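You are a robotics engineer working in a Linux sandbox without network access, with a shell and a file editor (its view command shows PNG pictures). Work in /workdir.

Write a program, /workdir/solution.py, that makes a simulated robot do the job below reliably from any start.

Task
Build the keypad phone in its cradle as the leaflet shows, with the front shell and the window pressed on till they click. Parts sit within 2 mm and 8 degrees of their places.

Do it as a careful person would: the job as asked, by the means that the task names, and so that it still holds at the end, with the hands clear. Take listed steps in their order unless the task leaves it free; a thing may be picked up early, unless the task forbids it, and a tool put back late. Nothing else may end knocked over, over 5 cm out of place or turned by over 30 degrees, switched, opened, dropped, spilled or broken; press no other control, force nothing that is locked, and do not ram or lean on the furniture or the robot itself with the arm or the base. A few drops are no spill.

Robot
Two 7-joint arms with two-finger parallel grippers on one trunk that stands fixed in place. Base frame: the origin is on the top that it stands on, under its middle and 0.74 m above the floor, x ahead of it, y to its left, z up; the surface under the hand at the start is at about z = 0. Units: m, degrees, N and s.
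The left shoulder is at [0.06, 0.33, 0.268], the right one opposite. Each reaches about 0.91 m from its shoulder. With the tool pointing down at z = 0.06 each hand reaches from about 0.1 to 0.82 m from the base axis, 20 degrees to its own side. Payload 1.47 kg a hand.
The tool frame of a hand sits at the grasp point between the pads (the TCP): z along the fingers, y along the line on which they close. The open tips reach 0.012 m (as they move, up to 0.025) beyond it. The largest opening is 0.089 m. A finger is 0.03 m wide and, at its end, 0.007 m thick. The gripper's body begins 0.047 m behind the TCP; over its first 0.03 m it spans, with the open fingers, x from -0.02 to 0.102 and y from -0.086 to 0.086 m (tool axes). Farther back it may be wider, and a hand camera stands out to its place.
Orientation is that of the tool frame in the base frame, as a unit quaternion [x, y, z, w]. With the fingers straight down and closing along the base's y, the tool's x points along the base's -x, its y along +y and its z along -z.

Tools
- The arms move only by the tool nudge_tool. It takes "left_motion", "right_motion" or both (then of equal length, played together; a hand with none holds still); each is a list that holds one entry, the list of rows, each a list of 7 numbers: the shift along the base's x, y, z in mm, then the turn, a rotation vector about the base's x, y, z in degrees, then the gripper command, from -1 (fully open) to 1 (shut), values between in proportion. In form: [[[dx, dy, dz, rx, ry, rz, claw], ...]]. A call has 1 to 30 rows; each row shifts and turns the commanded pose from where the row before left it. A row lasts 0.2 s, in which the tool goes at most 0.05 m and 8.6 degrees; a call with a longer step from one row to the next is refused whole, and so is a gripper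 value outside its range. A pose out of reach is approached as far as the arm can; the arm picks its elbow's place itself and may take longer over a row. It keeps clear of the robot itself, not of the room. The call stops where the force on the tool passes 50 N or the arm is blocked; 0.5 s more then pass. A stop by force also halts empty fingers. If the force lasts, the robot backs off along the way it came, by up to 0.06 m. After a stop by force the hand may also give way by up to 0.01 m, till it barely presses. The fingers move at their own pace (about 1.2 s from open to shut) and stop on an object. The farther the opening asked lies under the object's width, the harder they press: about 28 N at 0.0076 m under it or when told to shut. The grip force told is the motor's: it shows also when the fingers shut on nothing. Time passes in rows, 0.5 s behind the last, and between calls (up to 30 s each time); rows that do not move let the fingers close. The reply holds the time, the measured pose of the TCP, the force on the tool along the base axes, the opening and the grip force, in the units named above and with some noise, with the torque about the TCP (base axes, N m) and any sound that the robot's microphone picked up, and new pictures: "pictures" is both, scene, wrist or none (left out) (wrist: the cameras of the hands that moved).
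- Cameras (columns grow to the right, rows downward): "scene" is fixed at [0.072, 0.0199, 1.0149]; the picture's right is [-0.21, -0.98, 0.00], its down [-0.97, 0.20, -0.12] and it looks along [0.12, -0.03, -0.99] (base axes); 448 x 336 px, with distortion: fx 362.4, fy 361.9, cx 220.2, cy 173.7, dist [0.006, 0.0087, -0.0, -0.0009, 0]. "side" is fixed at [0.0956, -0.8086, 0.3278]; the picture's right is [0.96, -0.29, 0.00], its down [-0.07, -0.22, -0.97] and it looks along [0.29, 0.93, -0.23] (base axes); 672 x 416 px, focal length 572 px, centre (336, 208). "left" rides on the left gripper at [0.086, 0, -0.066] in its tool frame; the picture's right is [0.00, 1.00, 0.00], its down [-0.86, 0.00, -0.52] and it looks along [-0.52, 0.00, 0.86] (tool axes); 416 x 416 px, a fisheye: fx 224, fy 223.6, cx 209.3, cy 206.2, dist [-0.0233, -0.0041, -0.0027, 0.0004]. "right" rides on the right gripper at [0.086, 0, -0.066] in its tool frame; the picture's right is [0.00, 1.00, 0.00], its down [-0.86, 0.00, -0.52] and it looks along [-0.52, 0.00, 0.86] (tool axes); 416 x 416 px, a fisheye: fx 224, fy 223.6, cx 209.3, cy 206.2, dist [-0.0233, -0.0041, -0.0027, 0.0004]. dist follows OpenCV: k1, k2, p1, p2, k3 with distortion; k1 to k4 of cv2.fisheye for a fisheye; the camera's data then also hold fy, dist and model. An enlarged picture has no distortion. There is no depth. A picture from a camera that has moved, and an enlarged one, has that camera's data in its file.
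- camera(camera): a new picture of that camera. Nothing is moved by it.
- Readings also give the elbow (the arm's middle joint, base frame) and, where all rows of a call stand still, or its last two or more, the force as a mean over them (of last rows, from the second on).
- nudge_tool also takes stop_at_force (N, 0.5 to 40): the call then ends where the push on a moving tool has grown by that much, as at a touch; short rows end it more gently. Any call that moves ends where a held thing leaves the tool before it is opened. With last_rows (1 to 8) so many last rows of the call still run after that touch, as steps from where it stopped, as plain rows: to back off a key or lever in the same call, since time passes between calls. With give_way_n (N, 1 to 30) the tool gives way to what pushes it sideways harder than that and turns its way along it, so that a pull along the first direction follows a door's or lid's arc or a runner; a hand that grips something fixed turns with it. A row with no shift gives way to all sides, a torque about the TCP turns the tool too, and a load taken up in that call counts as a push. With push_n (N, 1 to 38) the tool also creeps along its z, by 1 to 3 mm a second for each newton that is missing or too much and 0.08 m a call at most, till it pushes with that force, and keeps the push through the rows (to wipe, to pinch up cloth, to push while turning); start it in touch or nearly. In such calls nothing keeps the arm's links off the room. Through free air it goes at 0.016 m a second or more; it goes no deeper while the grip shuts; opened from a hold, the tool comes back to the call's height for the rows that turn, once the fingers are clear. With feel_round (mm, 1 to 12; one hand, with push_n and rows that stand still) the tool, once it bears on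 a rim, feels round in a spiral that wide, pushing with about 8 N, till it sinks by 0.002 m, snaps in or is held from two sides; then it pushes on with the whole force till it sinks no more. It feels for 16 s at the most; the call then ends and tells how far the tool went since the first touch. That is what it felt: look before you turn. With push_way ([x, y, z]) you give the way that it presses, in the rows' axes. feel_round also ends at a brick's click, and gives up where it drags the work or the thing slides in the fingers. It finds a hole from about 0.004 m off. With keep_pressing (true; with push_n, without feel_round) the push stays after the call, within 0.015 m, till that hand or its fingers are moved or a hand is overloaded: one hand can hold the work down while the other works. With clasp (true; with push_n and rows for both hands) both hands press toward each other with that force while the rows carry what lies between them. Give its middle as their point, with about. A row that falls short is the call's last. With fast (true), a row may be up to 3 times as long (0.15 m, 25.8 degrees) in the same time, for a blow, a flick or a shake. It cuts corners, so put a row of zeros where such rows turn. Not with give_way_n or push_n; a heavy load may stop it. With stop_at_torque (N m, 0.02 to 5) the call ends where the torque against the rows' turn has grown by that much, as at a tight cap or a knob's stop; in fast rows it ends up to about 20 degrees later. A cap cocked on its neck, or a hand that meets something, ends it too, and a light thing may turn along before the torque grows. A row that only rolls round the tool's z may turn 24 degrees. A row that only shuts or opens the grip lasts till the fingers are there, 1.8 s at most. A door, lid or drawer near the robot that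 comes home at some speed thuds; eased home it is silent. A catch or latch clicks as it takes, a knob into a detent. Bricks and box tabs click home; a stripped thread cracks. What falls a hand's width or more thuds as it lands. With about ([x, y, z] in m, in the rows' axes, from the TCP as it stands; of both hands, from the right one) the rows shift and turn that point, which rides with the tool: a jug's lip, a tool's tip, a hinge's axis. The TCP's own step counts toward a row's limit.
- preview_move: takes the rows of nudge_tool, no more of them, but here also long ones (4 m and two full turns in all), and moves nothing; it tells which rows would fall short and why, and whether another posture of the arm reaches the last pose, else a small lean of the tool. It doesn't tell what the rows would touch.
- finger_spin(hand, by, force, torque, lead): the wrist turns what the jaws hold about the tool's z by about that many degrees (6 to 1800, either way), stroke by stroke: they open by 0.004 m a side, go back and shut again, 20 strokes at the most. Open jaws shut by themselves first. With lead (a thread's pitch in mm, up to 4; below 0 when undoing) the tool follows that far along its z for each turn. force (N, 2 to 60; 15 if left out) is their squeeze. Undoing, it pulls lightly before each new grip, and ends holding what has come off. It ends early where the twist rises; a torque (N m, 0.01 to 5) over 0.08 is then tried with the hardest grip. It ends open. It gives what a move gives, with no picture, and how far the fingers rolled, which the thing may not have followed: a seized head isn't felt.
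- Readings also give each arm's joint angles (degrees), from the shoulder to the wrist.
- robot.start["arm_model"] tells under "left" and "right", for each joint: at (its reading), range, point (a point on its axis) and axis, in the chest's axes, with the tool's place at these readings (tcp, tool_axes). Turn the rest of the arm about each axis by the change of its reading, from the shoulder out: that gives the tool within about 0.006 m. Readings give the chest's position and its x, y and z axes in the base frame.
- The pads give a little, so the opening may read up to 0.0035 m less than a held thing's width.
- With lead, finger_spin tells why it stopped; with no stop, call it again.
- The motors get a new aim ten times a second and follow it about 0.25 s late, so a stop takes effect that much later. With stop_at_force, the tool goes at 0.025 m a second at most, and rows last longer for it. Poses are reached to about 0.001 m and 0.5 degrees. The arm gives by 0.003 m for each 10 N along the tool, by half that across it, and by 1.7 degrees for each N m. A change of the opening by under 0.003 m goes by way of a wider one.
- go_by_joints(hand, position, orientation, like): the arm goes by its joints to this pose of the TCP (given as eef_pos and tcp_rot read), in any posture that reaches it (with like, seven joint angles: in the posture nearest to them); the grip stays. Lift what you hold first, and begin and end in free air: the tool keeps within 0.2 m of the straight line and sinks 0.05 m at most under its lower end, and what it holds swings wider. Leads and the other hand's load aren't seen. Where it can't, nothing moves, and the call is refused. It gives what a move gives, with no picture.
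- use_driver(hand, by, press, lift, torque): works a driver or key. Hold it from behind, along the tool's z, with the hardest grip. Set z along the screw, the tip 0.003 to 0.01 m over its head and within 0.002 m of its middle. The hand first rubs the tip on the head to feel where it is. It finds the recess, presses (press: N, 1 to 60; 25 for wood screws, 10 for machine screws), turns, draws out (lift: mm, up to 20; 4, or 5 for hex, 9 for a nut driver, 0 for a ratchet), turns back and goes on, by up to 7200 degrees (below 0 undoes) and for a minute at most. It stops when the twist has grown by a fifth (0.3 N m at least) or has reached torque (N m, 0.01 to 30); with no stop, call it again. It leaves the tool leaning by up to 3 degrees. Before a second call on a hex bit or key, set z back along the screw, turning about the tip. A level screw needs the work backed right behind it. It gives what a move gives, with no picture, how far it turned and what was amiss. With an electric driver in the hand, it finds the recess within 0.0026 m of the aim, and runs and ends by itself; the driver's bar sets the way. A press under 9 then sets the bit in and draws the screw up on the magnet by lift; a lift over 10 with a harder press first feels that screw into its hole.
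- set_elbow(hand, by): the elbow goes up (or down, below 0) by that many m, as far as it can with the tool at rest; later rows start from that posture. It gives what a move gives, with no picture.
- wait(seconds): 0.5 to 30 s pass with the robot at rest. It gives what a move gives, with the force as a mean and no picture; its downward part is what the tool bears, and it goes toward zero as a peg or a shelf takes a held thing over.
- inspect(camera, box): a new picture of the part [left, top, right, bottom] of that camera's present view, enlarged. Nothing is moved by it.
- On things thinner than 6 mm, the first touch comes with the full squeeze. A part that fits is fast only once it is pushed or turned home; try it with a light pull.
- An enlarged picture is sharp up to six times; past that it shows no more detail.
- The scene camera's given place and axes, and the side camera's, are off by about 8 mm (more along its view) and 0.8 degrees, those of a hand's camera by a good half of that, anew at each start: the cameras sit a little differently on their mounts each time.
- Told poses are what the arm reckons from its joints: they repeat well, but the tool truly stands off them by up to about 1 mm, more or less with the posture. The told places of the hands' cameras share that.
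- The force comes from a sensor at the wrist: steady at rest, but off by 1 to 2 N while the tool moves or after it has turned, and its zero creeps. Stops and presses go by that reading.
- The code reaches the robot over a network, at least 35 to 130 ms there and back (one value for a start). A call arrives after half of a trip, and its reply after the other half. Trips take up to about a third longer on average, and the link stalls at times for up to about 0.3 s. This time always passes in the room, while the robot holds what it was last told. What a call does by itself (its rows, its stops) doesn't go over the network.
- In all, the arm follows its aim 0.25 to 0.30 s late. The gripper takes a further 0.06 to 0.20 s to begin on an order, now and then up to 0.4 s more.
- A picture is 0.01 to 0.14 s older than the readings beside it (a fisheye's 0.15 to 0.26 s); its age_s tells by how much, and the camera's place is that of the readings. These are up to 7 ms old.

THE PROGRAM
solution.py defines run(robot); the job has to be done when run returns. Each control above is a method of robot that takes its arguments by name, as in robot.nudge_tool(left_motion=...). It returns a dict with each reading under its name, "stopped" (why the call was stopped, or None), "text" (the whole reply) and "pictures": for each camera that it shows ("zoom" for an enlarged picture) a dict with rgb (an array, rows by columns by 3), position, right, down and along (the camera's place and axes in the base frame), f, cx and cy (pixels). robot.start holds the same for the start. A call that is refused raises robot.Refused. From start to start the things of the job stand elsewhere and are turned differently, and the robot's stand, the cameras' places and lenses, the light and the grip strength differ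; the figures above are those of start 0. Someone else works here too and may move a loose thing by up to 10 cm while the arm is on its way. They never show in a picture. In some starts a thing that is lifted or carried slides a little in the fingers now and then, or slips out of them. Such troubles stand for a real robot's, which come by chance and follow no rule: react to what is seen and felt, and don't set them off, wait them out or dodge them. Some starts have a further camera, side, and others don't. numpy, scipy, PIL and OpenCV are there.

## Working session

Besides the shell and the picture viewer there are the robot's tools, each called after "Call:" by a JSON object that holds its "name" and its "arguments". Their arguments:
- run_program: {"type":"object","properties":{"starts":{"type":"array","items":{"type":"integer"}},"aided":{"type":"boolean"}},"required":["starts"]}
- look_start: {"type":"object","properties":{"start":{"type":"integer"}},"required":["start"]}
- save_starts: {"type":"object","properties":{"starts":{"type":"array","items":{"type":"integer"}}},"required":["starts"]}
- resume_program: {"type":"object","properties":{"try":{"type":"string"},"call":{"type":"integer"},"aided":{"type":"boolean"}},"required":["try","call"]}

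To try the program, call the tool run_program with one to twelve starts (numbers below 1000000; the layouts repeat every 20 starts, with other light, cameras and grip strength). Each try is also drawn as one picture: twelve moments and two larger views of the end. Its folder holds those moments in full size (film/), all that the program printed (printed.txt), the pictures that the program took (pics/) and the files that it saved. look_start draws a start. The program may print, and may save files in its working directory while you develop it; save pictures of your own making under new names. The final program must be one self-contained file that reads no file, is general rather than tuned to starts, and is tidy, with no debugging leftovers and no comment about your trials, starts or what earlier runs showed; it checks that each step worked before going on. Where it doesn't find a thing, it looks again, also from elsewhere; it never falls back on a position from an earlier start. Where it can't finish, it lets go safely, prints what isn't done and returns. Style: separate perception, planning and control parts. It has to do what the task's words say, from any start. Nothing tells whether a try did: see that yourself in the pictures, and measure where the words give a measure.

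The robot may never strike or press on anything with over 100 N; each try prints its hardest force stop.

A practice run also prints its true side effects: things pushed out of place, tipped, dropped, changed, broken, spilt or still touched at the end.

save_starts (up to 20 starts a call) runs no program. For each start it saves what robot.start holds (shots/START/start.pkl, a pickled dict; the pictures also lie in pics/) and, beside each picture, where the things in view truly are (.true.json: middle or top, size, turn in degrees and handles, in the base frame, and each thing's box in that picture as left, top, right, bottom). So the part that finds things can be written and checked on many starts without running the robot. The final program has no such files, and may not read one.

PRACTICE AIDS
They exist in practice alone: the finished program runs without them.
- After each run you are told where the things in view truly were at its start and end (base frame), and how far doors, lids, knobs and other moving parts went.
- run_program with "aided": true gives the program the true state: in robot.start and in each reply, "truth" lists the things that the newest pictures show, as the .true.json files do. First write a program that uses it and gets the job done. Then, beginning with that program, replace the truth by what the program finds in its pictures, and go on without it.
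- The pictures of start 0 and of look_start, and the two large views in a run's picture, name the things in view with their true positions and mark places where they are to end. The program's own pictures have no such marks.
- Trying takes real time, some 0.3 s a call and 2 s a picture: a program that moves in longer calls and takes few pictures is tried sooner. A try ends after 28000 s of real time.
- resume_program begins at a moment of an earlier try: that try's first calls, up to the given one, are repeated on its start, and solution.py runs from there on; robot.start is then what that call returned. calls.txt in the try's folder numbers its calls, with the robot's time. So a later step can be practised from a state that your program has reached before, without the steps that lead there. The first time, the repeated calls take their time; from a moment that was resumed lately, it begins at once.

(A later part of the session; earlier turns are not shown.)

```bash
cd /workdir && cat src/50_arms.py src/55_grasps.py
```

```text
# --------------------------------------------------------------------------------------
# Planning: postures and ways of the arms
# --------------------------------------------------------------------------------------

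WRIST_TO_TOOL = 247
CAMERA_ON_TOOL = (86, 0, -66)
FULL_OPENING = 88.9
FINGER_WIDTH = 30
SWIVEL = 30                     # of the upper arm, which takes the elbow forward on a reach across the trunk
LOWEST_TRAVEL = 58              # of the tool; the fingertips then clear all that lies about


def tip_reach(opening):
    """How far the fingertips reach beyond the tool's origin; they open along an arc."""
    return np.interp(opening, (0, 5.9, 17.8, 36, 52.8, 70.7, 88.9), (24.35, 24.75, 24.95, 24.4, 22.2, 18.2, 12.3))


def hovering(goal):
    """The pose straight above the goal at which the hand can travel."""
    return moved(goal, Z * max(LOWEST_TRAVEL + 5 - goal[2, 3], 16))


def hand_spheres(opening):
    """Spheres (x, y, z, radius) that hold the fingers, the gripper, its camera and the wrist."""
    fingers = [(0, side * (opening / 2 + out), z, radius) for side in (-1, 1)
               for out, z, radius in ((0, 10, 17), (10, -25, 22), (12, -65, 32))]
    return np.array(fingers + [(86, 0, -72, 24), (55, 0, -95, 20), (-8, 0, -105, 50),
                               (0, 0, -160, 45), (0, 0, -205, 48), (0, 0, -250, 55)], float)


def hand_outlines(opening):
    """The corners of boxes that hold what the hand's camera sees of the hand itself."""
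    tip, gap = tip_reach(opening), opening / 2
    boxes = [((-20, 22), (-60, 60), (-80, -45))]
    for side in (-1, 1):
        boxes += [((-15.5, 15.5), (side * (gap - 0.7), side * (gap + 8)), (tip - 65, tip + 0.5)),
                  ((-9, 9), (side * gap, side * (gap + 14)), (tip - 65, tip - 8)),
                  ((-15.5, 15.5), (side * gap, side * (gap + 40)), (-70, tip - 42))]
    return [np.array(list(itertools.product(*box))) for box in boxes]


class Arm:
    """The kinematics of an arm."""

    def __init__(self, model, chest):
        self.readings = np.array(model["at"], float)
        self.low, self.high = np.array(model["range"], float).T + [[4], [-4]]
        self.low[5], self.high[5] = 10, 135          # the wrist neither straight nor folded up
        self.points = apply(chest, 1000 * np.array(model["point"]))
        self.axes = unit(np.array(model["axis"], float)) @ chest[:3, :3].T
        self.tool = chest @ frame(1000 * np.array(model["tcp"]), model["tool_axes"])
        self.shoulder = self.points[0]

    def placed(self, joints):
        """The joints' axes, a point on each, and the tool's pose."""
        T, axes, points = np.eye(4), [], []
        for axis, point, angle in zip(self.axes, self.points, joints - self.readings):
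            step = turn(axis, angle)
            step[:3, 3] = point - step[:3, :3] @ point
            T = T @ step
            axes.append(T[:3, :3] @ axis)
            points.append(apply(T, point))
        return np.array(axes), np.array(points), T @ self.tool

    def joints_for(self, goal, swivel=0):
        """The joint angles that put the tool at the pose, or None. With no swivel the elbow points straight up."""
        x, y, _ = apply(goal, -WRIST_TO_TOOL * Z) - self.shoulder
        sense, azimuth = np.sign(self.axes[0, 2]), np.degrees(np.arctan2(y, x))
        roll = sense * (azimuth - yaw_of(goal @ FINGERS_DOWN)) - 180
        joints, free = np.array([sense * azimuth - swivel, 0, swivel, 125, 0, 55, roll]), [0, 1, 3, 4, 5, 6]
        for _ in range(25):
            axes, points, tool = self.placed(joints)
            error = difference(goal, tool) * (1, 1, 1, 5, 5, 5)
            if np.linalg.norm(error) < 0.2:
                joints[6] = wrap(joints[6])
                return joints if np.all((joints > self.low) & (joints < self.high)) else None
            jacobian = np.c_[np.radians(np.cross(axes, tool[:3, 3] - points)), 5 * axes][free]
            step = np.linalg.solve(jacobian @ jacobian.T + 0.05 * np.eye(6), jacobian @ error)
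            joints[free] += step * min(1, 25 / np.abs(step).max())
        return None

    def spheres(self, joints, opening):
        """Spheres that hold the upper arm and forearm, spheres that hold the hand, and the tool's pose."""
        axes, points, tool = self.placed(joints)
        elbow, wrist = points[3], points[4]
        crook = wrist + axes[4] * ((elbow - wrist) @ axes[4])
        links = np.vstack([np.linspace(points[1], points[2], 5), elbow, np.linspace(crook, wrist, 6)])
        hand = hand_spheres(opening)
        hand[:, :3] = apply(tool, hand[:, :3])
        return np.c_[links, (100, 95, 85, 85, 85, 95, 70, 70, 70, 70, 66, 62)], hand, tool


def prism_distance(points, centre, size, radius, bottom, top):
    sideways = Shape(centre, size, radius, []).distance(points)
    upward = np.maximum(bottom - points[:, 2], points[:, 2] - top)
    return np.hypot(np.maximum(sideways, 0), np.maximum(upward, 0))


def sphere_gap(some, others):
    return np.min(np.linalg.norm(some[:, None, :3] - others[:, :3], axis=2) - some[:, None, 3] - others[:, 3])


class Room:
    """What an arm has to keep clear of: the robot's own stand, the other arm and the leaflet."""

    CAMERA_STAND = [((0, 0), (110, 110), 55, 0, 80), ((-25, 0), (210, 56), 5, 82, 114),
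                    ((-25, 0), (70, 40), 20, 110, 250), ((-90, 0), (130, 40), 20, 250, 700)]
    SHOULDER = [(3, 84, -10, 53), (-30, 57, 52, 74), (-93, 0, 115, 103)]     # spheres, with y toward the trunk

    def __init__(self, arms):
        self.arms, self.leaflet = arms, None
        self.shunned = []           # (arm, pose) of moves that failed
        self.fixtures = self.CAMERA_STAND + [(arm.shoulder[:2], (136, 136), 68, 0, arm.shoulder[2]) for arm in arms]
        self.parked = {}
        for arm in arms:
            shoulder = np.multiply(self.SHOULDER, (1, -np.sign(arm.shoulder[1]), 1, 1)) + np.r_[arm.shoulder, 0]
            self.parked[arm] = np.vstack([shoulder, *arm.spheres(arm.joints_for(self.parking(arm)), 40)[:2]])

    @staticmethod
    def parking(arm):
        """A pose high before the arm's own shoulder, out of the other arm's way."""
        x, y, z = arm.shoulder
        return flat(x + 200, y, z + 250, -90 * np.sign(y)) @ FINGERS_DOWN

    def leaflet_distance(self, points):
        """How far the points are from the leaflet and its stand, or from where it may be until it is found."""
        if self.leaflet is None:
            return np.maximum(380 - points[:, 0], points[:, 2] - 270)
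        local = apply(inverse(self.leaflet), points)
        beyond = np.c_[local[:, 2], np.abs(local[:, 1]) - LEAFLET_SIZE[1] / 2, local[:, 0] - LEAFLET_SIZE[0]]
        return np.linalg.norm(np.maximum(beyond, 0), axis=1) - 4

    def distance(self, points):
        """How far the points are from all that stands still."""
        return np.min([self.leaflet_distance(points), *(prism_distance(points, *f) for f in self.fixtures)], axis=0)

    def clearance(self, arm, joints, opening, lowest=-np.inf):
        """How far the arm is from touching anything in this posture, if it keeps its elbow in and its tool up."""
        links, hand, tool = arm.spheres(joints, opening)
        outward = links[:, 1] * np.sign(arm.shoulder[1])
        if tool[2, 3] < lowest or outward.max() > max(outward[0] + 95, outward[-1]):
            return -np.inf
        moving = np.r_[links[4:], hand]
        other = next(spheres for owner, spheres in self.parked.items() if owner is not arm)
        return min(np.min(self.distance(moving[:, :3]) - moving[:, 3]), sphere_gap(moving, other),
                   sphere_gap(hand, links[:3]), np.min(hand[6:, 2] - hand[6:, 3]) - 20)

    def posture(self, arm, goal, opening):
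        """Joint angles at which the arm reaches the pose and touches nothing, or None."""
        if any(who is arm and np.all(np.abs(difference(T, goal)) < (12, 12, 12, 6, 6, 12)) for who, T in self.shunned):
            return None
        x, y, _ = apply(goal, -WRIST_TO_TOOL * Z)
        is_round_the_trunk = x < 120 and y * np.sign(arm.shoulder[1]) < -60
        for swivel in (SWIVEL, 0) if is_round_the_trunk else (0,):
            joints = arm.joints_for(goal, swivel)
            if joints is not None and self.clearance(arm, joints, opening) > 4:
                return joints
        return None

    def route(self, arm, joints, goal, opening, trail):
        """The lowest clear way to the goal, as (pose, joint angles) of each stop, or None.

        It may lead back along the trail of stops by which the arm came.
        """
        start, last = arm.placed(joints)[2], self.posture(arm, goal, opening)
        if last is None:
            return None
        stops = [(start, joints), (goal, last), *trail]
        low, high = sorted((start[2, 3], goal[2, 3]))
        tight_start = np.clip(self.clearance(arm, joints, opening) - 2, -15, 0)

        def passable(a, b):
            first, second = stops[a][1], stops[b][1]
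            way = np.linspace(first, second, 3 + int(np.max(np.abs(second - first) / (2, 2, 2, 2, 4, 4, 10))))
            return all(self.clearance(arm, between, opening, min(LOWEST_TRAVEL, low - 2)) > (a == 0) * tight_start
                       for between in way[1:-1])

        def effort(a, b):
            return np.linalg.norm(stops[a][1] - stops[b][1]) + 20 + 2 * max(stops[b][0][2, 3] - high, 0)

        if passable(0, 1):
            return [stops[1]]
        detours = self.detours(arm, start, arm.placed((joints + last) / 2)[2], goal)
        stops += [(T, between) for T in detours if (between := self.posture(arm, T, opening)) is not None]
        frontier, reached = [(0, 0, [0])], set()
        while frontier:
            _, spent, way = heapq.heappop(frontier)
            if way[-1] in reached or len(way) > 1 and not passable(*way[-2:]):
                continue
            if way[-1] == 1:
                return [stops[k] for k in way[1:]]
            reached.add(way[-1])
            for k in set(range(len(stops))) - reached:
                further = spent + effort(way[-1], k)
                heapq.heappush(frontier, (further + (k != 1) * effort(k, 1), further, way + [k]))
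        return None

    @staticmethod
    def detours(arm, start, halfway, goal):
        """Poses to go by: round the ends, halfway, and in the free middle of the table."""
        level = max((start[2, 3] + goal[2, 3]) / 2, LOWEST_TRAVEL + 15)
        for lift in (0, 30, 120, 260):
            yield moved(halfway, Z * (level + lift - halfway[2, 3]))
            for end in (start, goal):
                for way in (Z, -end[:3, 2], unit((290, 0, end[2, 3] + 20) - end[:3, 3])):
                    yield moved(end, way * (lift + 15))
                for y in (0, 0.6 * arm.shoulder[1]):
                    yield flat(290, y, level + lift, yaw_of(end @ FINGERS_DOWN)) @ FINGERS_DOWN

    def is_in_sight(self, eye, target):
        """Whether nothing of the robot's stand is between the two points."""
        ray, width = np.linspace(target, eye, 12)[1:], np.linspace(12, 2, 11)
        return all(np.all(prism_distance(ray, *fixture) > width) for fixture in self.fixtures)

    def viewpoint(self, arm, now, target, opening, earlier=(), distance=65, slant=0, along=0 * X):
        """A clear pose, turned much like `now`, from which the hand's camera sees the target.

        It looks from about `slant` degrees off straight above, from another side than the
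        `earlier` views did, and if it can `along` a line.
        """
        choices = []
        places = [(115, 0), (85, 0), (45, 0), (0, 0), (95, 65), (95, -65)]
        for yaw, pitch, (ahead, aside), farther in itertools.product(
                range(-180, 180, 30), (0, -15, 20, 40), places, (0, 45, 130)):
            T = (flat(*target, yaw_of(now @ FINGERS_DOWN) + yaw) @ FINGERS_DOWN @ turn(Y, pitch)
                 @ pose((-ahead, aside, -distance - farther)))
            ray = unit(apply(T, CAMERA_ON_TOOL) - target)
            apart = min([40, *(angle_between(ray, view.camera[:3, 3] - target) for view in earlier)])
            off_slant = abs(angle_between(ray, Z) * np.sign(ray[:2] @ T[:2, 0]) - slant)
            if T[2, 3] > LOWEST_TRAVEL and apart > 20:
                effort = abs(yaw) / 6 + abs(pitch) + abs(aside) / 5 + farther / 2
                choices.append((effort + off_slant - 2 * apart - 200 * abs(ray @ along), T))
        poses = [T for _, T in sorted(choices, key=score_of)]
        unhindered = (T for T in poses if self.is_in_sight(apply(T, CAMERA_ON_TOOL), target))
        return next((T for T in itertools.chain(unhindered, poses) if self.posture(arm, T, opening) is not None), None)
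# --------------------------------------------------------------------------------------
# Planning: grasps
# --------------------------------------------------------------------------------------

ROOM_TO_PICK, ROOM_TO_RELEASE = 6, 4        # how much wider than a part the fingers open
BITE = 4.2                                  # how far below a part's top the fingertips should reach
CLEARANCE = 0.6                             # of opening fingers over the phone, which they would drag along
COST_OF_REGRASP = 10                        # of setting a part aside first, to take it anew


class Relief:
    """The height of everything near a place, widened by a margin."""

    HALF, STEP = 80, 0.5

    def __init__(self, centre, things, margin):
        points = grid(centre, self.HALF, self.STEP)
        self.corner, self.heights = points[0, 0], np.zeros(points.shape[:2])
        for model, T in things.items():
            if np.linalg.norm(T[:2, 3] - centre[:2]) < model.radius + 1.5 * self.HALF:
                for solid in model.solids:
                    top = T @ pose(Z * solid.profile[0][1])
                    local = (points - top[:2, 3]) @ np.linalg.pinv(top[:2, :2]).T
                    heights = np.where(solid.distance(local) < margin, local @ top[2, :2] + top[2, 3], 0)
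                    self.heights = np.maximum(self.heights, heights)

    def under(self, points):
        index = np.clip(np.round((points[:, :2] - self.corner) / self.STEP).astype(int), 0, len(self.heights) - 1)
        return self.heights[index[:, 0], index[:, 1]]

    def headroom(self, points):
        """How far the points can sink before one of them touches."""
        return np.min(points[:, 2] - self.under(points))


def finger_sweep(shut, opening):
    """Points on the fingers' ends and edges, in the tool's frame, between two openings."""
    half = FINGER_WIDTH / 2
    outline = [(x, 0) for x in np.linspace(-half, half, 31)]
    outline += itertools.product((-half, half), np.arange(1.5, 25, 1.5))
    outline += [(x, 7) for x in np.linspace(-half, half, 11)]
    return np.array([(x, side * y, tip_reach(shut) - back) for x, back in outline for side in (-1, 1)
                     for y in np.linspace(shut / 2, opening / 2 + (6.5 if back < 7 else 12), 9)])


@dataclass
class Grasp:
    """A way to take a part: the tool's pose in the part's frame, the openings before and after,
    and how far the fingertips reach below the part's top.

    With a `seat_yaw` it can also set the part into its seat, turned so, from `drop` above it.
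    With a `roll` the hand leans over by that much to lay the part down on another face.
    Where it `is_low`, the hand lies close over the table, and the part has to go onto something raised.
    """
    tool: np.ndarray
    opening: float
    width: float
    bite: float
    cost: float
    seat_yaw: float = None
    drop: float = 0.0
    roll: float = 0.0
    is_low: bool = False


def pinches(model, T, step):
    """Frames between the highest points that fingers could pinch of the part, with y the line of
    closing, every `step` degrees. With each: the part's span along that line, its width once the
    fingers have squared it, and how askew it lies to them."""
    for heading in range(0, 360, step if model.radius < 35 else 90):
        width, askew = model.size[1 - round(heading / 90) % 2], abs(wrap(heading, 90))
        if askew == 0:
            yield T @ pose(model.top, Z * heading), width, width, 0
        if askew <= 30 and askew + tilt_of(T) > 3:
            level = flat(*apply(T, model.top), yaw_of(T) + heading)
            _, across, heights = apply(inverse(level) @ T, model.corners).T
            low, high = across.min(), across.max()
            height = min(0, heights[across < low + 0.8].max(), heights[across > high - 0.8].max())
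            yield level @ pose((0, (low + high) / 2, height)), high - low, width, askew + 1


def grasps(model, T, others, seat, step, margin):
    """The ways to take the part that lies at T among `others`, and to bring it to its seat if one is given."""
    here = Relief(T[:3, 3], others, margin)
    there = Relief(seat[:3, 3], others, 0.8) if seat is not None and tilt_of(T) < 0.1 else None
    deep, shallow, to_part = max(BITE, model.size[2] / 2), min(BITE, model.size[2] + 2.7), inverse(T)
    for middle, span, width, askew in (pinch for pinch in pinches(model, T, step) if pinch[1] < 70):
        opening = span + ROOM_TO_PICK
        closing, releasing = finger_sweep(width, opening), finger_sweep(width, width + ROOM_TO_RELEASE)
        for pitch in (0, 8, -8, 15, -15, 22, -22, 32, 45):
            seat_yaws = range(0, 360, model.symmetry) if there and askew == 0 and abs(pitch) < 20 else ()
            choices = {seat_yaw: [] for seat_yaw in (None, *seat_yaws)}
            for offset in np.r_[0, np.outer((-1, 1), (2, 4, 6, 8, 9, 10, 11, 12, 13)).ravel()]:
                tool = middle @ FINGERS_DOWN @ turn(Y, pitch) @ pose((offset, 0, -tip_reach(width)))
                depth = min(deep, here.headroom(apply(tool, closing)) - 0.3)
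                for seat_yaw in choices if depth > 0.3 else ():
                    bite, drop, cost = depth, 0, COST_OF_REGRASP
                    if seat_yaw is not None:
                        free = there.headroom(apply(seat @ turn(Z, seat_yaw) @ to_part @ tool, releasing)) - CLEARANCE
                        bite = min(depth, max(free, shallow))
                        drop = max(bite - free, 0)
                        cost = drop + 2 * max(drop - 3.6, 0)
                    cost += ((offset / 9) ** 2 + angle_between(tool[:3, 2], -Z) / 10 + askew / 10
                             + 0.5 * (width > min(model.size[:2])) + deep - bite + 6 * max(3.7 - bite, 0))
                    choices[seat_yaw].append(Grasp(to_part @ moved(tool, -Z * bite), opening, width, bite,
                                                   cost, seat_yaw, drop))
            yield from (min(found, key=lambda grasp: grasp.cost) for found in choices.values() if found)


def corner_grasps(model, T, others):
    """Grasps for a part too thin for the bevelled fingertips: the hand lies low, and the fingers' corners nip it."""
    here, rib = Relief(T[:3, 3], others, 1.2), -4.5 * (model is MAIN_BOARD)
    for heading, pitch in itertools.product(range(0, 360, 90), (46, 52, 58, 64)):
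        width = model.size[1 - heading // 90 % 2]
        tool = flat(rib, 0, 0.3, heading) @ FINGERS_DOWN @ pose(2 * X, pitch * Y)
        tool, opening = tool @ pose((FINGER_WIDTH / 2, 0, -tip_reach(width))), width + ROOM_TO_PICK
        if width < 70 and 0 < here.headroom(apply(T @ tool, finger_sweep(width, opening))):
            yield Grasp(tool, opening, width, model.size[2], COST_OF_REGRASP + 4 + abs(pitch - 60) / 10, is_low=True)


def rolling_grasps(box, T, others):
    """Grasps with a toppled part at the very corner of the fingers, which can then tip it over."""
    (thickness, width, height), here = box.size, Relief(T[:3, 3], others, 1.2)
    roll, opening = np.clip(np.degrees(np.arctan2(thickness, height)) + 10, 60, 73), width + ROOM_TO_PICK
    for yaw in range(0, 360, box.symmetry):
        tool = levelled(box, T) @ flat(0, 0, height, yaw + 180) @ FINGERS_DOWN
        tool = tool @ pose((FINGER_WIDTH / 2 - 5.5 + thickness / 2, 0, -tip_reach(width)))
        bite = min(here.headroom(apply(tool, finger_sweep(width, opening))) - 0.4, height - 0.4, 8)
        if tilt_of(T) < 10 and bite > 3.4:
            yield Grasp(inverse(T) @ moved(tool, -bite * Z), opening, width, bite, 0, roll=roll)


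def touching_opening(model):
    """How far apart the fingertips are when they lie on the part."""
    return 37 if model is FRONT_SHELL else max(min(model.size[:2]) - 18, 0.6)


def touching(model, T, tool):
    """The tool's pose straight above or below the one given at which the fingertips lie on the part."""
    tips = finger_sweep(*[touching_opening(model)] * 2)
    return moved(tool, -Z * Relief(T[:3, 3], {model: T}, 0).headroom(apply(tool, tips)))


def pressing_poses(model, T, others):
    """Poses of the tool at which its fingertips lie on the part alone, with how far off its middle."""
    around, tips = Relief(T[:3, 3], others, 1.3), finger_sweep(*[touching_opening(model)] * 2)
    places = sorted((np.hypot(x, 3 * y), x, y) for x in range(-12, 13, 2) for y in range(-4, 5, 2))
    for heading in (0, 180, 90, 270):
        middle = touching(model, T, flat(*apply(T, model.top), yaw_of(T) + heading) @ FINGERS_DOWN)
        for aside, x, y in places:
            if around.headroom(apply(middle @ pose((x, y, 0)), tips)) > -0.2:
                yield aside, middle @ pose((x, y, 0))
                break


def resting_height(model, T, others):
    """The height of what a level part, seen at about the pose T, lies on."""
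    relief = Relief(T[:3, 3], others, 0)
    heights = relief.under(grid(T[:3, 3], min(model.size[:2]) / 2, 1).reshape(-1, 2))
    nearest = heights[np.argmin(np.abs(heights - T[2, 3]))]
    return nearest if T[2, 3] - nearest < 5 else T[2, 3]


def has_room_for_hand(tool, opening, things, room):
    """Whether the gripper's body and the wrist, low over the table, keep clear of all that lies about."""
    spheres = hand_spheres(opening)[[2, 5, 8, 9, 10, 11]]
    centres = apply(tool, spheres[:, :3])
    gaps = [prism_distance(apply(inverse(T), centres), solid.centre, solid.size, 0, -20, solid.profile[0][1])
            for model, T in things.items() for solid in model.solids]
    return np.all(np.min([room.distance(centres), *gaps], axis=0) > spheres[:, 3])


def free_places(model, things, room, near):
    """Places on the bare table with room all round for the part, the nearest first."""
    points = grid(near, 300, 20).reshape(-1, 2)
    points = np.c_[points, np.zeros(len(points))]
    gaps = [room.distance(points) - 60]
    gaps += [solid.distance(apply(inverse(T), points)) for other, T in things.items() for solid in other.solids]
    shortfall = model.radius + 25 - np.min(gaps, axis=0)
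    order = np.argsort(np.linalg.norm(points - near, axis=1) + 20 * np.maximum(shortfall, 0))
    return points[order[shortfall[order] < 18]]
```

```bash
cd /workdir && cat src/60_hand.py src/70_bench.py
```

```text
# --------------------------------------------------------------------------------------
# Control: one hand
# --------------------------------------------------------------------------------------

STILL = np.zeros(6)
LOOK_OPENING = 60               # at which the fingers hide little from the hand's camera


class Mishap(Exception):
    """A step went wrong, and may be tried again."""


class Refusal(Mishap):
    """The robot declined a call."""


class Slip(Mishap):
    """A part fell out of the fingers."""


class Hand:
    """Moves one arm, works its fingers and takes pictures with its camera."""

    def __init__(self, robot, side, arm, room):
        self.robot, self.side, self.arm, self.room = robot, side, arm, room
        self.reply, self.lens = robot.start, robot.start["pictures"][side]
        self.aim, self.asked_opening, self.steady = self.tool, FULL_OPENING, False
        camera = frame(1000 * np.array(self.lens["position"]), [self.lens[k] for k in ("right", "down", "along")])
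        self.mount = inverse(self.tool) @ camera
        self.phone = None           # the back shell's pose as this arm reckons it
        self.load = None            # the part between the fingers
        self.clicks = 0             # how many the microphone has picked up
        self.trail = []             # the latest stops, as (pose, joint angles)

    @property
    def tool(self):
        return pose(1000 * np.array(self.reply[self.side + "_eef_pos"]),
                    Rotation.from_quat(self.reply[self.side + "_tcp_rot"]).as_rotvec(degrees=True))

    @property
    def joints(self):
        return np.array(self.reply[self.side + "_joint angles"], float)

    @property
    def opening(self):
        return 1000 * self.reply[self.side + "_opening"]

    @property
    def claw(self):
        return float(np.clip(1 - 2 * self.asked_opening / FULL_OPENING, -1, 1))

    def call(self, control, **arguments):
        try:
            reply = getattr(self.robot, control)(**arguments)
        except self.robot.Refused as refusal:
            raise Refusal(f"{control} was refused: {refusal}") from refusal
        self.clicks += any(sound in str(reply.get("heard")) for sound in ("snap", "click"))
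        return reply

    def act(self, control, **arguments):
        """Calls a control that gives readings. Returns why it was cut short, if it was."""
        self.reply, self.steady = self.call(control, **arguments), control == "wait"
        stopped = self.reply["stopped"]
        if stopped:
            self.aim = self.tool
        if self.load and (self.opening < self.asked_opening + 2 or "left the tool" in str(stopped)):
            lost, self.load = self.load, None
            raise Slip(f"the {lost.name} slipped out of the fingers")
        return stopped

    def play(self, steps, **options):
        """Runs rows of shifts and turns. Returns why they were cut short, if they were."""
        rows = [[*map(float, step), self.claw] for step in steps]
        return self.act("nudge_tool", **{self.side + "_motion": [rows]}, **options)

    def move(self, goal, step=8.0, **options):
        """Goes a short way in a straight line. Returns why it was cut short, if it was."""
        way, self.aim = difference(goal, self.aim), goal
        rows = min(int(max(np.linalg.norm(way[:3]) / step, np.linalg.norm(way[3:]) / 5)) + 1, 30)
        return self.play([way / rows] * rows, **options)

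    def feel(self, goal, step=1.0):
        """Goes slowly toward the goal, and tells whether it touched something on the way."""
        return bool(self.move(goal, step, stop_at_force=3))

    def settle(self, goal, sideways, upward=np.inf):
        """Comes to rest at the goal, within so many mm each way. Tells whether it was stopped by a touch.

        The arm ignores tiny steps, so each correction goes with a little hop.
        """
        touches, hop = [self.feel(goal, step=4)], np.r_[2 * Z, 0, 0, 0]
        for leniency in np.linspace(1, 2.2, 13):
            error = difference(goal, self.tool)
            is_there = np.linalg.norm(error[:2]) < sideways * leniency and abs(error[2]) < upward * leniency
            if touches[-2:] == [True, True] or is_there and not touches[-1]:
                break
            touches.append(bool(self.play([0.7 * error + hop, -hop], stop_at_force=4)))
        self.aim = self.tool if touches[-1] else goal
        return touches[-1]

    def push(self, force, way=STILL):
        """Presses along the fingers, which already touch, and meanwhile goes a short way aside."""
        self.play([STILL] * 3 + [way / 5] * 5, push_n=force)
        self.aim = self.tool

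    def set_opening(self, opening):
        self.load, self.asked_opening = None, max(opening, 0)
        self.play([STILL] * 3)

    def grip(self, model, width):
        """Closes the fingers on the part, first gently and then firmly."""
        for squeeze in (2.5, 6):
            self.asked_opening = max(width - squeeze, 0)
            self.play([STILL] * 3)
        if self.opening < self.asked_opening + 2:
            raise Mishap(f"the fingers did not get hold of the {model.name}")
        self.load = model

    def rise(self):
        """Goes straight up to where the hand can travel."""
        for _ in range(3):
            if self.tool[2, 3] < LOWEST_TRAVEL + 2:
                self.move(moved(self.aim, Z * (LOWEST_TRAVEL + 5 - self.tool[2, 3])))

    def withdraw(self):
        """Rises, and opens the fingers for the camera to see."""
        self.rise()
        if self.asked_opening != LOOK_OPENING:
            self.set_opening(LOOK_OPENING)

    def posture(self, goal, opening=None):
        return self.room.posture(self.arm, goal, opening or self.opening)

    def can_reach(self, goal, opening):
        """Whether the hand can come straight down to the pose."""
        return all(self.room.posture(self.arm, T, opening) is not None for T in (goal, hovering(goal)))

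    def swing(self, goal, joints):
        """Goes to the pose by the arm's joints. Tells whether the robot agreed to that."""
        try:
            stopped = self.act("go_by_joints", hand=self.side, position=(goal[:3, 3] / 1000).tolist(),
                               orientation=Rotation.from_matrix(goal[:3, :3]).as_quat().tolist(), like=joints.tolist())
        except Refusal:
            return False
        if stopped:
            raise Mishap(f"the {self.side} arm was {stopped}")
        self.aim = goal
        return True

    def creep(self, goal, joints):
        """Goes the way of a swing in short stretches, slowly where it leads close by the robot itself."""
        stretches = 1 + int(np.linalg.norm(difference(goal, self.tool) / (50, 50, 50, 25, 25, 25)))
        way = [(self.arm.placed(between)[2], between) for between in np.linspace(self.joints, joints, stretches + 1)]
        for T, between in [*way[1:-1], (goal, joints)]:
            if not self.swing(T, between):
                row = [*map(float, difference(T, self.aim)), self.claw]
                if "short" in self.call("preview_move", **{self.side + "_motion": [[row]]})["text"]:
                    raise Mishap(f"the {self.side} arm cannot get past the robot itself")
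                if self.move(T, stop_at_force=8):
                    raise Mishap(f"something is in the {self.side} arm's way")

    def travel(self, goal):
        """Goes anywhere through free air. A goal that it cannot get to is shunned for a while."""
        self.rise()
        stop = goal
        try:
            stops = self.room.route(self.arm, self.joints, goal, self.opening, self.trail)
            if stops is None:
                raise Mishap(f"the {self.side} arm has no clear way")
            for stop, joints in stops:
                if not self.swing(stop, joints):
                    self.creep(stop, joints)
                self.trail = [*self.trail[-4:], (stop, joints)]
        except Mishap as mishap:
            if not isinstance(mishap, Slip):
                self.room.shunned.append((self.arm, stop))
            raise

    def view(self, target, radius):
        """An enlarged picture of what lies within the radius of the target."""
        if not self.steady:
            self.act("wait", seconds=0.5)
        camera = self.tool @ self.mount
        circle = [apply(flat(*target, yaw), radius * X) for yaw in range(0, 360, 30)]
        box = fisheye_box(self.lens, apply(inverse(camera), circle))
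        view = View(self.call("inspect", camera=self.side, box=box)["pictures"]["zoom"], camera, target, radius)
        for body in hand_outlines(self.opening):
            view.hide(apply(self.tool, body))
        return view
# --------------------------------------------------------------------------------------
# Control: looking round the bench, and keeping track of where everything is
# --------------------------------------------------------------------------------------

BESIDE_THE_TRUNK = [np.array([100, y, 5]) for y in (200, -200)]


class Bench:
    """The two hands, and what their cameras have found."""

    def __init__(self, robot):
        chest = frame(1000 * np.array(robot.start["chest position"]), robot.start["chest axes"])
        arms = {side: Arm(robot.start["arm_model"][side], chest) for side in ("left", "right")}
        self.room = Room(list(arms.values()))
        self.hands = [Hand(robot, side, arm, self.room) for side, arm in arms.items()]
        self.active = None
        self.cradle = None                           # the back shell's rough pose
        self.lying = {}                              # what lies about, in the base frame
        self.measured = set()                        # what has been seen from close by
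        self.built = {BACK_SHELL: np.eye(4)}         # what sits in the phone, in the phone's frame

    def use(self, hand):
        """Makes way for the hand: only one is over the table at a time."""
        if self.active not in (None, hand):
            self.active.travel(self.room.parking(self.active.arm))
        self.active = hand
        return hand

    def things(self, hand, without=None):
        known = {**self.lying, **{model: hand.phone @ T for model, T in self.built.items()}}
        return {model: T for model, T in known.items() if model is not without}

    def seat(self, hand, model, like=None):
        """The part's pose once it is built in; of those that look alike, the one turned most `like` a pose."""
        base, place = SEATS[model]
        seat = hand.phone @ self.built[base] @ pose(place)
        turns = 0 if like is None else round((yaw_of(like) - yaw_of(seat)) / model.symmetry)
        return seat @ turn(Z, turns * model.symmetry)

    def is_at_seat(self, hand, model, within):
        """Whether the part was last seen within so many mm sideways, and degrees, of its seat."""
        T = self.lying[model]
        off = inverse(self.seat(hand, model, like=T)) @ T
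        return np.linalg.norm(off[:2, 3]) < within[0] and abs(yaw_of(off)) < within[1]

    def by_ease(self, point):
        """The hands, the one better placed for work at the point first."""
        def hardship(hand):
            poses = [flat(*point[:2], LOWEST_TRAVEL, yaw) @ FINGERS_DOWN for yaw in range(0, 360, 45)]
            return (sum(hand.posture(T, LOOK_OPENING) is None for T in poses) - 2.5 * (hand is self.active)
                    + abs(np.linalg.norm(point[:2] - hand.arm.shoulder[:2]) - 420) / 100)
        return sorted(self.hands, key=hardship)

    def look(self, target, radius, hands=None, **how):
        """Takes the first of the hands that can to where it sees the target, and returns the view."""
        for hand in np.repeat(hands or self.by_ease(target), 3):
            goal = self.room.viewpoint(hand.arm, hand.tool, target, LOOK_OPENING, **how)
            with contextlib.suppress(Mishap):
                if goal is not None:
                    self.use(hand).travel(goal)
                    hand.withdraw()
                    return hand.view(target, radius)
        raise Mishap(f"no hand can get a look at {target.round()}")

    def clear_hands(self):
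        for hand in self.hands:
            goal = self.room.parking(hand.arm)
            if not hand.swing(goal, hand.arm.joints_for(goal)):
                hand.creep(goal, hand.arm.joints_for(goal))

    def find_cradle(self):
        for x, y in itertools.product((290, 200), (0, 300, -300, 150, -150, 450)):
            view = self.look(np.array([x, y, CRADLE_SIZE[2]]), 240, distance=330, slant=5)
            score, rough = search(view, BACK_SHELL, view.target, 220)[0]
            if score > 0.7:
                view = self.look(rough[:3, 3], 90, distance=180, slant=25)
                fits = [fit_shell(view, rough @ turn(Z, yaw)) for yaw in (0, 180)]
                T, support = best_fit([view], BACK_SHELL, fits, FREE, 0.5)
                if support > 0.5:
                    self.cradle = flat(*T[:2, 3], CRADLE_SIZE[2], yaw_of(T))
                    return
        raise Mishap("the cradle with the back shell is nowhere to be seen")

    def find_leaflet(self):
        for aside in (0, 200, -200):
            view = self.look(self.cradle[:3, 3] + (200, aside, 0), 340, distance=420, slant=10)
            score, T = leaflet_in(view, self.cradle)
            if score > 22:
                self.room.leaflet = T
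                return
        raise Mishap("the leaflet is nowhere to be seen")

    def calibrate(self, hand):
        """Finds how the hand's camera sits, and where the back shell is as this arm reckons."""
        self.use(hand).set_opening(FULL_OPENING)
        goals = [self.cradle @ flat(0, 0, 58, yaw) @ FINGERS_DOWN @ pose(-ahead * X)
                 for yaw, ahead in ((0, 10), (90, 0), (90, 90), (180, 10), (270, 0), (270, 90))]
        views, tools = [], []
        for goal in sorted((T for T in goals if hand.posture(T) is not None), key=lambda T: hand.posture(T)[6]):
            hand.travel(goal)
            views.append(hand.view(self.cradle[:3, 3], 68))
            tools.append(hand.tool)
        mount, phone, support = calibrate(views, tools, hand.mount, self.cradle) if len(views) > 2 else (None, None, 0)
        if support < 0.62:
            self.cradle = self.cradle @ turn(Z, 180)
            raise Mishap("the views of the back shell do not agree")

        hand.set_opening(4)
        floor = [flat(*phone[:2, 3], CRADLE_SIZE[2], yaw_of(phone)) @ flat(-15, 0, FLOOR + tip_reach(4), yaw) @ FINGERS_DOWN
                 for yaw in (0, 180)]
        floor = max(floor, key=lambda T: -np.inf if hand.posture(T) is None else hand.posture(T)[6])
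        hand.travel(hovering(floor))
        if hand.feel(moved(floor, 4 * Z), step=4) or not hand.feel(moved(floor, -4 * Z)):
            raise Mishap("the fingers did not meet the back shell where it was seen")
        height = hand.tool[2, 3] - tip_reach(4) - FLOOR
        hand.mount, hand.phone = moved(mount, Z * (phone[2, 3] - height)), flat(*phone[:2, 3], height, yaw_of(phone))
        hand.rise()

    def stations(self):
        """Middles of areas that together cover the bench, the nearest to the hand first."""
        sides = (1, 0, -1) if self.active.side == "left" else (-1, 0, 1)
        return [np.array([300, self.cradle[1, 3] + side * 250, 5]) for side in sides]

    def scan(self, middle, slant=10):
        """One view of a wide area from high above, and enlargements of its pieces."""
        wide = self.look(middle, 240, distance=340, slant=slant)
        return [wide, *(self.active.view(middle + (x, y, 0), 100) for x in (-155, 0, 155) for y in (-130, 0, 130))]

    def candidates(self, model, views):
        """Poses at which the views may show the part, with their scores, the likeliest first."""
        views = [view for view in views if (view.radius > 150) == (model.radius > 35)]
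        found = [sighting for view in views for sighting in sightings(view, model)]
        found += [speck for view in views if model.is_small for speck in specks(view)]
        found = [(score + self.credit(model, T), T) for score, T in found
                 if self.room.distance(T[None, :3, 3])[0] > 0 and abs(T[1, 3] - self.cradle[1, 3]) < 520 - model.radius]
        return sorted((sighting for sighting in found if sighting[0] > 0.38), key=score_of, reverse=True)

    def credit(self, model, T):
        """What a sighting's place adds to its score."""
        if model in self.measured and model in self.lying and np.linalg.norm(T[:2, 3] - self.lying[model][:2, 3]) < 110:
            return 0.08 - 0.1 * self.is_taken(model, T)
        return -0.3 * self.is_taken(model, T)

    def is_taken(self, model, T):
        """Whether another thing of the same kind is known to lie at this place."""
        kind = PARTS_BOARDS if model in PARTS_BOARDS else [BACK_SHELL, *SEATS]
        return any(other.solids[0].distance(apply(inverse(place), T[:3, 3])) < 1
                   for other, place in self.things(self.active, without=model).items() if other in kind)

    def survey(self):
        """Notes roughly where the parts and the boards under them lie, going by the surest sightings first."""
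        views = [view for middle in self.stations() for view in self.scan(middle)]
        plain = [two_toned(view) for view in views]
        for model in PARTS_BOARDS:
            for _, T in self.candidates(model, plain)[:1]:
                self.lying[model] = fit(plain, model, flat(*T[:2, 3], 0, yaw_of(T)), reach=8)
        found = [(score, model, T) for model in SEATS for score, T in self.candidates(model, views)]
        for score, model, T in sorted(found, key=score_of, reverse=True):
            if model not in self.lying and not self.is_taken(model, T) and (score > 0.6 or model.is_small):
                self.lying[model] = T
                if model in STANDS:
                    self.lying[STANDS[model]] = flat(*T[:2, 3], 0, yaw_of(T))

    def look_closely(self, model, target, **how):
        return self.look(target, model.radius + 12, distance=65 + 1.3 * max(model.radius - 25, 0), **how)

    def measure(self, model, near):
        """Looks closely, from two sides if there is room, for the part near a pose.

        Returns the part, or the box that it looks like if it has toppled, with its pose; else None.
        """
        first = self.look_closely(model, apply(near, model.top), slant=-12)
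        for glance, recognition in ((glimpses, recognise), (glimpses_toppled, recognise_toppled)):
            if glimpsed := glance(first, model, near[:3, 3]):
                views, (_, body, rough) = [first], glimpsed[0]
                with contextlib.suppress(Mishap):
                    middle = apply(rough, body.top)
                    views.append(self.look_closely(model, middle, hands=[self.active], earlier=[first], slant=33))
                if found := recognition(views, glimpsed):
                    body, T = found[0], self.at_rest(views, model, *found)
                    self.measured.add(model)
                    return body, T if body is model or body.symmetry == 180 else self.toward_print(model, body, T)
        return None

    def at_rest(self, views, model, body, T):
        """The pose T, made level and set on what lies under it if it is nearly level."""
        if tilt_of(T) > max(2.5, 55 / body.radius):
            return T
        T = fit(views, body, levelled(body, T), LEVEL, 0.5)
        if model in STANDS and model not in self.measured and abs(T[2, 3] - STANDS[model].size[2]) < 3:
            self.lying[STANDS[model]] = flat(*T[:2, 3], 0, yaw_of(T))
        return at_height(views[0], body, T, resting_height(body, T, self.things(self.active, without=model)))

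    def toward_print(self, model, box, T):
        """The pose of a part on its side, turned so that its x points to where the part's top is."""
        view = self.look_closely(model, apply(T, box.top / 2), slant=45, along=T[:3, 0])
        T = T @ turn(Z, 180 * (apply(inverse(T), view.camera[:3, 3])[0] < 0))
        return T @ turn(Z, 180 * (not shows_print(view, model, T @ toppled(model)[box])))

    def guesses(self, model, middles):
        """Where the part was last known, what new looks round there and at the middles turn up, and the phone."""
        if model in self.lying:
            yield self.lying[model]
            middles = [self.lying[model][:3, 3], *middles]
        for slant, aside in ((10, 0), (25, 45)):
            tried = []
            for middle in middles:
                enough = len(tried) + 3
                with contextlib.suppress(Mishap):
                    for _, T in self.candidates(model, self.scan(np.r_[middle[:2], 5] + aside * X, slant)):
                        if len(tried) < enough and all(np.linalg.norm(T[:2, 3] - place) > 10 for place in tried):
                            tried.append(T[:2, 3])
                            yield T
            if model in self.measured:
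                for x, y in itertools.product(range(-72, 73, 24), (0, -25, 25)):
                    yield self.cradle @ pose((x, y, RIM))

    def locate(self, model, middles=None):
        """Finds and measures the part, wherever it has got to. Returns what it lies there as, or None."""
        for box in toppled(model):
            if box in self.lying:
                self.lying[model] = self.lying.pop(box)
        for guess in self.guesses(model, middles or BESIDE_THE_TRUNK + self.stations()):
            with contextlib.suppress(Mishap):
                if found := self.measure(model, guess):
                    self.lying.pop(model, None)
                    body, self.lying[body] = found
                    return body
        self.lying.pop(model, None)
        return None

    def sight_seat(self, hand, model, T):
        """Corrects the hand's reckoning of the phone by a view of the part's seat, with the part at T."""
        base, place = SEATS[model]
        view = hand.view(apply(hand.phone @ self.built[base], np.multiply(place, (0.7, 0, 1))), max(model.radius + 8, 40))
        view.hide(apply(T, 1.03 * model.corners))
        for other in list(self.built)[list(self.built).index(base) + 1:]:
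            view.hide(apply(hand.phone @ self.built[other], other.corners))
        seen, support = best_fit([view], base, [hand.phone @ self.built[base]], (1, 1, 0, 0, 0, 0.1), 1.2)
        if support > 0.35:
            hand.phone = seen @ inverse(self.built[base])

    def confirm(self, hand, model, T):
        """The part's pose as the hand sees it from where it is, given that it lies close to T."""
        top = apply(T, model.top)
        view = hand.view(top, model.radius + 8)
        found = apply(search(view, model, top - model.top, 7)[0][1], model.top)
        shifts = [found - top, *(T[:3, :3] @ way * 1.5 for way in (0 * X, X, -X, Y, -Y))]
        seen, support = best_fit([view], model, [moved(T, shift) for shift in shifts], reach=1.2)
        if support < 0.4 or best_fit([view], model, [seen @ turn(Z, 180)], reach=1.2)[1] > support + 0.15:
            raise Mishap(f"the {model.name} is not where it was expected")
        return seen
```

```bash
cd /workdir && cat src/80_builder.py
```

```text
# --------------------------------------------------------------------------------------
# Control: building the phone
# --------------------------------------------------------------------------------------

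TRIES_PER_PART = 14


class Builder:
    """Takes the leaflet's steps, and checks each before the next."""

    def __init__(self, robot):
        self.bench = Bench(robot)
        self.failed_grips = []          # the tool's poses at which the present part was not got hold of

    def plan(self, model, seat=None):
        """The hand and the grasp with which to take the part, if possible right to the seat given."""
        bench, choices = self.bench, []
        T = bench.lying[model]

        def cost(grasp):
            goal = T @ grasp.tool
            return grasp.cost + 2.5 * sum(np.linalg.norm(goal[:3, 3] - failed[:3, 3]) < 8
                                          and abs(goal[:3, 1] @ failed[:3, 1]) > 0.98 for failed in self.failed_grips)

        others, hands = bench.things(bench.active, without=model), bench.by_ease(T[:3, 3])
        special = [] if model in SEATS else [*rolling_grasps(model, T, others)]
        if model.size[2] < 3:
            special = [grasp for grasp in corner_grasps(model, T, others)
                       if has_room_for_hand(T @ grasp.tool, grasp.opening, others, bench.room)]
        for step, margin, good_enough in ((90, 1.2, COST_OF_REGRASP), (6, 1.2, 2 * COST_OF_REGRASP), (6, 0.4, np.inf)):
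            options = sorted([*special, *grasps(model, T, others, seat, step, margin)], key=cost)
            for rank, hand in enumerate(hands):
                for grasp in options:
                    places = [T] if grasp.seat_yaw is None else [T, bench.seat(hand, model) @ turn(Z, grasp.seat_yaw)]
                    if all(hand.can_reach(place @ grasp.tool, grasp.opening) for place in places):
                        choices.append((cost(grasp) + rank, hand, grasp))
                        break
            if any(choice[0] < good_enough for choice in choices):
                break
        if not choices:
            raise Mishap(f"no hand can take the {model.name} where it lies")
        return min(choices, key=score_of)[1:]

    @staticmethod
    def touch(hand, model, goal):
        """Sets the fingertips on the part. Returns how far above the goal they met it."""
        hand.set_opening(touching_opening(model))
        hand.travel(hovering(goal))
        if not hand.settle(moved(goal, 4 * Z), 0.7) and not hand.feel(moved(goal, -3.5 * Z)):
            raise Mishap(f"the fingers did not meet the {model.name}")
        return hand.tool[2, 3] - goal[2, 3]

    def pressing_pose(self, hand, model, T):
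        """The handiest pose for pressing on the part that lies at T."""
        choices = [(aside + np.linalg.norm(difference(goal, hand.tool)[3:]) / 12, goal)
                   for aside, goal in pressing_poses(model, T, self.bench.things(hand, without=model))
                   if hand.can_reach(goal, touching_opening(model))]
        if not choices:
            raise Mishap(f"the fingers cannot get at the {model.name}")
        return min(choices, key=score_of)[1]

    def pick(self, hand, model, grasp):
        """Takes the part up, and returns its pose in the tool's frame.

        Touch tells a part's height better than sight does, so one bound for its seat is felt first.
        """
        bench, T = self.bench, self.bench.lying[model]
        bench.use(hand)
        self.failed_grips.append(T @ grasp.tool)
        if grasp.seat_yaw is not None:
            T = moved(T, Z * self.touch(hand, model, touching(model, T, T @ grasp.tool)))
            hand.rise()
        hand.set_opening(grasp.opening)
        hand.travel(hovering(T @ grasp.tool))
        T = bench.lying[model] = bench.confirm(hand, model, T)
        goal = T @ grasp.tool
        if not hand.settle(goal @ pose((grasp.bite + 2.5) / goal[2, 2] * Z), 0.6):
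            if grasp.seat_yaw is None:
                hand.feel(moved(goal, -1.5 * Z))
            else:
                hand.settle(goal, 0.7, 0.35)
        if hand.tool[2, 3] - goal[2, 3] > 1:
            raise Mishap(f"something is in the fingers' way beside the {model.name}")
        hand.grip(model, grasp.width)
        held = inverse(hand.tool) @ T
        self.failed_grips.pop()
        hand.rise()
        return moved(held, -Y * apply(held, model.top)[1])

    def lay_down(self, hand, model, grasp, held, goal):
        """Lowers the held part at the tool's pose given until it rests, and lets go."""
        hand.travel(hovering(goal))
        if not hand.feel(moved(goal, 8 * Z), step=4):
            hand.feel(moved(goal, -4 * Z))
        T = hand.tool @ held
        self.bench.lying[model] = flat(*T[:3, 3], yaw_of(T))
        hand.set_opening(grasp.opening + 2)
        hand.rise()

    def raised_places(self, hand, model):
        """Poses at which a thin part lies with its edges free: on a vacant stand, or in its seat."""
        bench = self.bench
        for stand in (stand for stand in STANDS.values() if stand in bench.lying):
            top = bench.lying[stand] @ pose(stand.top)
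            if not bench.is_taken(model, top):
                yaws = itertools.product((0, 12, -12), range(0, 360, model.symmetry // 2))
                yield from (top @ turn(Z, askew + yaw) for askew, yaw in yaws)
        yield from (bench.seat(hand, model) @ turn(Z, yaw) for yaw in range(0, 360, model.symmetry))

    def free_spot(self, hand, model, grasp, held):
        """A pose of the tool at which the held part can be laid down, to be taken anew."""
        bench, now = self.bench, hand.tool @ turn(Y, grasp.roll)
        lowest = np.r_[apply(now @ held, model.corners), apply(now, finger_sweep(0, grasp.opening))][:, 2].min()
        foot, others = np.r_[apply(now @ held, model.top)[:2], lowest], bench.things(hand, without=model)
        raised = [T @ inverse(held) for T in self.raised_places(hand, model)] if grasp.is_low else []
        on_table = (flat(*place, yaw) @ moved(now, -foot)
                    for place in free_places(model, others, bench.room, hand.phone[:3, 3])
                    for yaw in (0, 45, -45, 90, -90, 135, -135, 180))
        for goal in itertools.chain(raised, on_table):
            if not (grasp.roll or grasp.is_low) or has_room_for_hand(goal, grasp.opening, others, bench.room):
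                if hand.can_reach(hovering(goal) if grasp.roll else goal, grasp.opening):
                    return goal
        return bench.lying[model] @ inverse(held)

    def insert(self, hand, model, grasp, held):
        """Sets the held part into its seat and lets go. Returns False, still holding it, if it will not go in."""
        bench, seat_turn = self.bench, turn(Z, grasp.seat_yaw)
        hand.travel(hovering(bench.seat(hand, model) @ seat_turn @ inverse(held)))
        view = hand.view(apply(hand.tool @ held, model.top), model.radius + 7)
        seen, support = best_fit([view], model, [hand.tool @ moved(held, slide * X) for slide in (0, -2.5, 2.5, -5, 5)],
                                 (3, 3, 0, 0.2, 0.2, 3))
        slide = difference(seen, hand.tool @ held)
        if support > 0.45:
            if np.linalg.norm(slide[:3]) > 2 or np.linalg.norm(slide[3:5]) > 3:
                return False
            held = inverse(hand.tool) @ seen
        bench.sight_seat(hand, model, hand.tool @ held)
        goal = bench.seat(hand, model) @ seat_turn @ inverse(held)
        if not (self.poise(hand, goal, grasp.drop) if grasp.drop else self.feel_in(hand, goal)):
            return False
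        bench.lying[model] = goal @ held
        hand.set_opening(grasp.width + ROOM_TO_RELEASE)
        hand.rise()
        return True

    @staticmethod
    def poise(hand, goal, drop):
        """Holds a part just over its pocket, touching nothing. Tells whether that worked."""
        hand.settle(moved(goal, (drop + 3) * Z), 0.8)
        return any(not hand.settle(moved(goal, (drop + higher) * Z), 0.3, 0.4) for higher in (0, 0.5, 1))

    @staticmethod
    def feel_in(hand, goal):
        """Lowers a part onto its seat, trying a little to each side if it catches. Tells whether that worked."""
        for way in (0 * X, X, -X, Y, -Y):
            aim = goal @ pose(0.8 * way)
            if not hand.settle(moved(aim, 7 * Z), 0.3):
                hand.feel(moved(aim, -2 * Z))
            if hand.tool[2, 3] - goal[2, 3] < (2 if hand.load in CLICKING else 1.3):
                return True
        return False

    def bring(self, model):
        """Takes the part to its seat, or to where it can be taken better. Tells whether it is in its seat."""
        hand, grasp = self.plan(model, self.bench.seat(self.bench.active, model) if model in SEATS else None)
        try:
            held = self.pick(hand, model, grasp)
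            if grasp.seat_yaw is None:
                self.lay_down(hand, model, grasp, held, self.free_spot(hand, model, grasp, held))
            elif self.insert(hand, model, grasp, held):
                return True
            else:
                self.lay_down(hand, model, grasp, held, self.bench.lying[model] @ inverse(held))
        except Slip:
            self.bench.lying[model] = flat(*apply(hand.tool, 24 * Z)[:2], 8)
            raise
        return False

    def coax(self, hand, model):
        """Slides a part that rests on the edge of its seat into it, under the fingertips."""
        T, seat = self.bench.lying[model], self.bench.seat(hand, model)
        self.touch(hand, model, self.pressing_pose(hand, model, T))
        way = np.r_[seat[:2, 3] - T[:2, 3], 0]
        hand.push(4, np.r_[way + 0.8 * unit(way), Z * wrap(yaw_of(seat) - yaw_of(T), model.symmetry)])
        hand.withdraw()
        self.bench.lying[model] = self.bench.seat(hand, model, like=T)

    def press_home(self, hand, model):
        """Presses on the part in its seat with the fingertips, till it clicks if it is one that does."""
        bench = self.bench
        T = bench.lying[model] = bench.confirm(hand, model, bench.lying[model])
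        if not bench.is_at_seat(hand, model, (2.5, 10)):
            raise Mishap(f"the {model.name} lies beside its seat")
        expected = self.pressing_pose(hand, model, bench.seat(hand, model, like=T))
        self.touch(hand, model, expected)
        for force in (10, 20, 32) if model in CLICKING else (8,):
            if not hand.clicks if model in CLICKING else hand.tool[2, 3] - expected[2, 3] > 0.6:
                hand.push(force)
        height = hand.tool[2, 3] - expected[2, 3]
        hand.withdraw()
        bench.sight_seat(hand, model, T)
        bench.lying[model] = bench.confirm(hand, model, bench.seat(hand, model, like=T))
        print("   PRESSED", round(height, 2), hand.clicks)
        if not -2.5 < height < 1 or not bench.is_at_seat(hand, model, (1.5, 6)):
            raise Mishap(f"the {model.name} does not sit in its seat")
        if model in CLICKING and not hand.clicks:
            raise Mishap(f"the {model.name} has not clicked")
        bench.built[model] = inverse(hand.phone) @ bench.lying.pop(model)

    def shift_on_stand(self, model, side):
        """Sets a part toward one corner of its stand, to bare what may lie under its overhang."""
        bench, stand = self.bench, STANDS[model]
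        if bench.locate(model):
            hand, grasp = self.plan(model)
            held = self.pick(hand, model, grasp)
            place = bench.lying[stand] @ pose((side * (stand.size[0] / 2 - 9), side * 5, stand.size[2]))
            self.lay_down(hand, model, grasp, held, place @ inverse(held))

    def find(self, model):
        """Locates the part, if need be under the overhang of another. Returns what it lies there as."""
        bench = self.bench
        if body := bench.locate(model):
            return body
        for cover, side in itertools.product(STANDS, (1, -1)):
            if model.is_small and cover in bench.lying and STANDS[cover] in bench.lying:
                self.persist(self.shift_on_stand, cover, side)
                if body := bench.locate(model, [bench.lying[STANDS[cover]][:3, 3]]):
                    return body
        raise Mishap(f"the {model.name} is nowhere to be seen")

    def install(self, model):
        """Gets the part into its seat, starting over as often as something goes wrong."""
        bench, coaxed = self.bench, 0
        self.failed_grips.clear()
        bench.room.shunned.clear()
        for hand in bench.hands:
            hand.clicks = 0
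        for _ in range(TRIES_PER_PART):
            body = self.find(model)
            try:
                if body is model and coaxed < 3 and bench.is_at_seat(bench.active, model, (4.5, 25)):
                    coaxed += 1
                    self.coax(bench.active, model)
                else:
                    coaxed = 0
                    if not self.bring(body):
                        continue
                return self.press_home(bench.active, model)
            except Mishap as mishap:
                print(f"Trying again: {mishap}.")
                self.let_go()
        raise Mishap(f"the {model.name} would not go in")

    def let_go(self):
        """Sets down whatever is still held, right where the hand is, and lifts the hand."""
        hand = self.bench.active
        if hand is not None:
            with contextlib.suppress(Slip):
                if hand.load:
                    hand.feel(moved(hand.aim, Z * (15 - hand.aim[2, 3])), step=3)
            hand.set_opening(min(hand.opening + ROOM_TO_RELEASE, FULL_OPENING))
            hand.rise()

    def persist(self, step, *arguments):
        """Takes a step, and again if it goes wrong."""
        for _ in range(3):
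            try:
                return step(*arguments)
            except Mishap as mishap:
                print(f"Trying again: {mishap}.")
                self.let_go()
        return step(*arguments)

    def build(self):
        bench = self.bench
        for step in (bench.clear_hands, bench.find_cradle, bench.find_leaflet):
            self.persist(step)
        for hand in bench.by_ease(bench.cradle[:3, 3]):
            self.persist(bench.calibrate, hand)
        self.persist(bench.survey)
        for model in SEATS:
            self.install(model)


def run(robot):
    builder = Builder(robot)
    try:
        builder.build()
    except Mishap as mishap:
        print(f"Giving up: {mishap}.")
    finally:
        with contextlib.suppress(Mishap):
            builder.let_go()
            builder.bench.use(None)
    missing = [model.name for model in SEATS if model not in builder.bench.built]
    print(f"Not done: {', '.join(missing)}." if missing else "The phone is built.")
```

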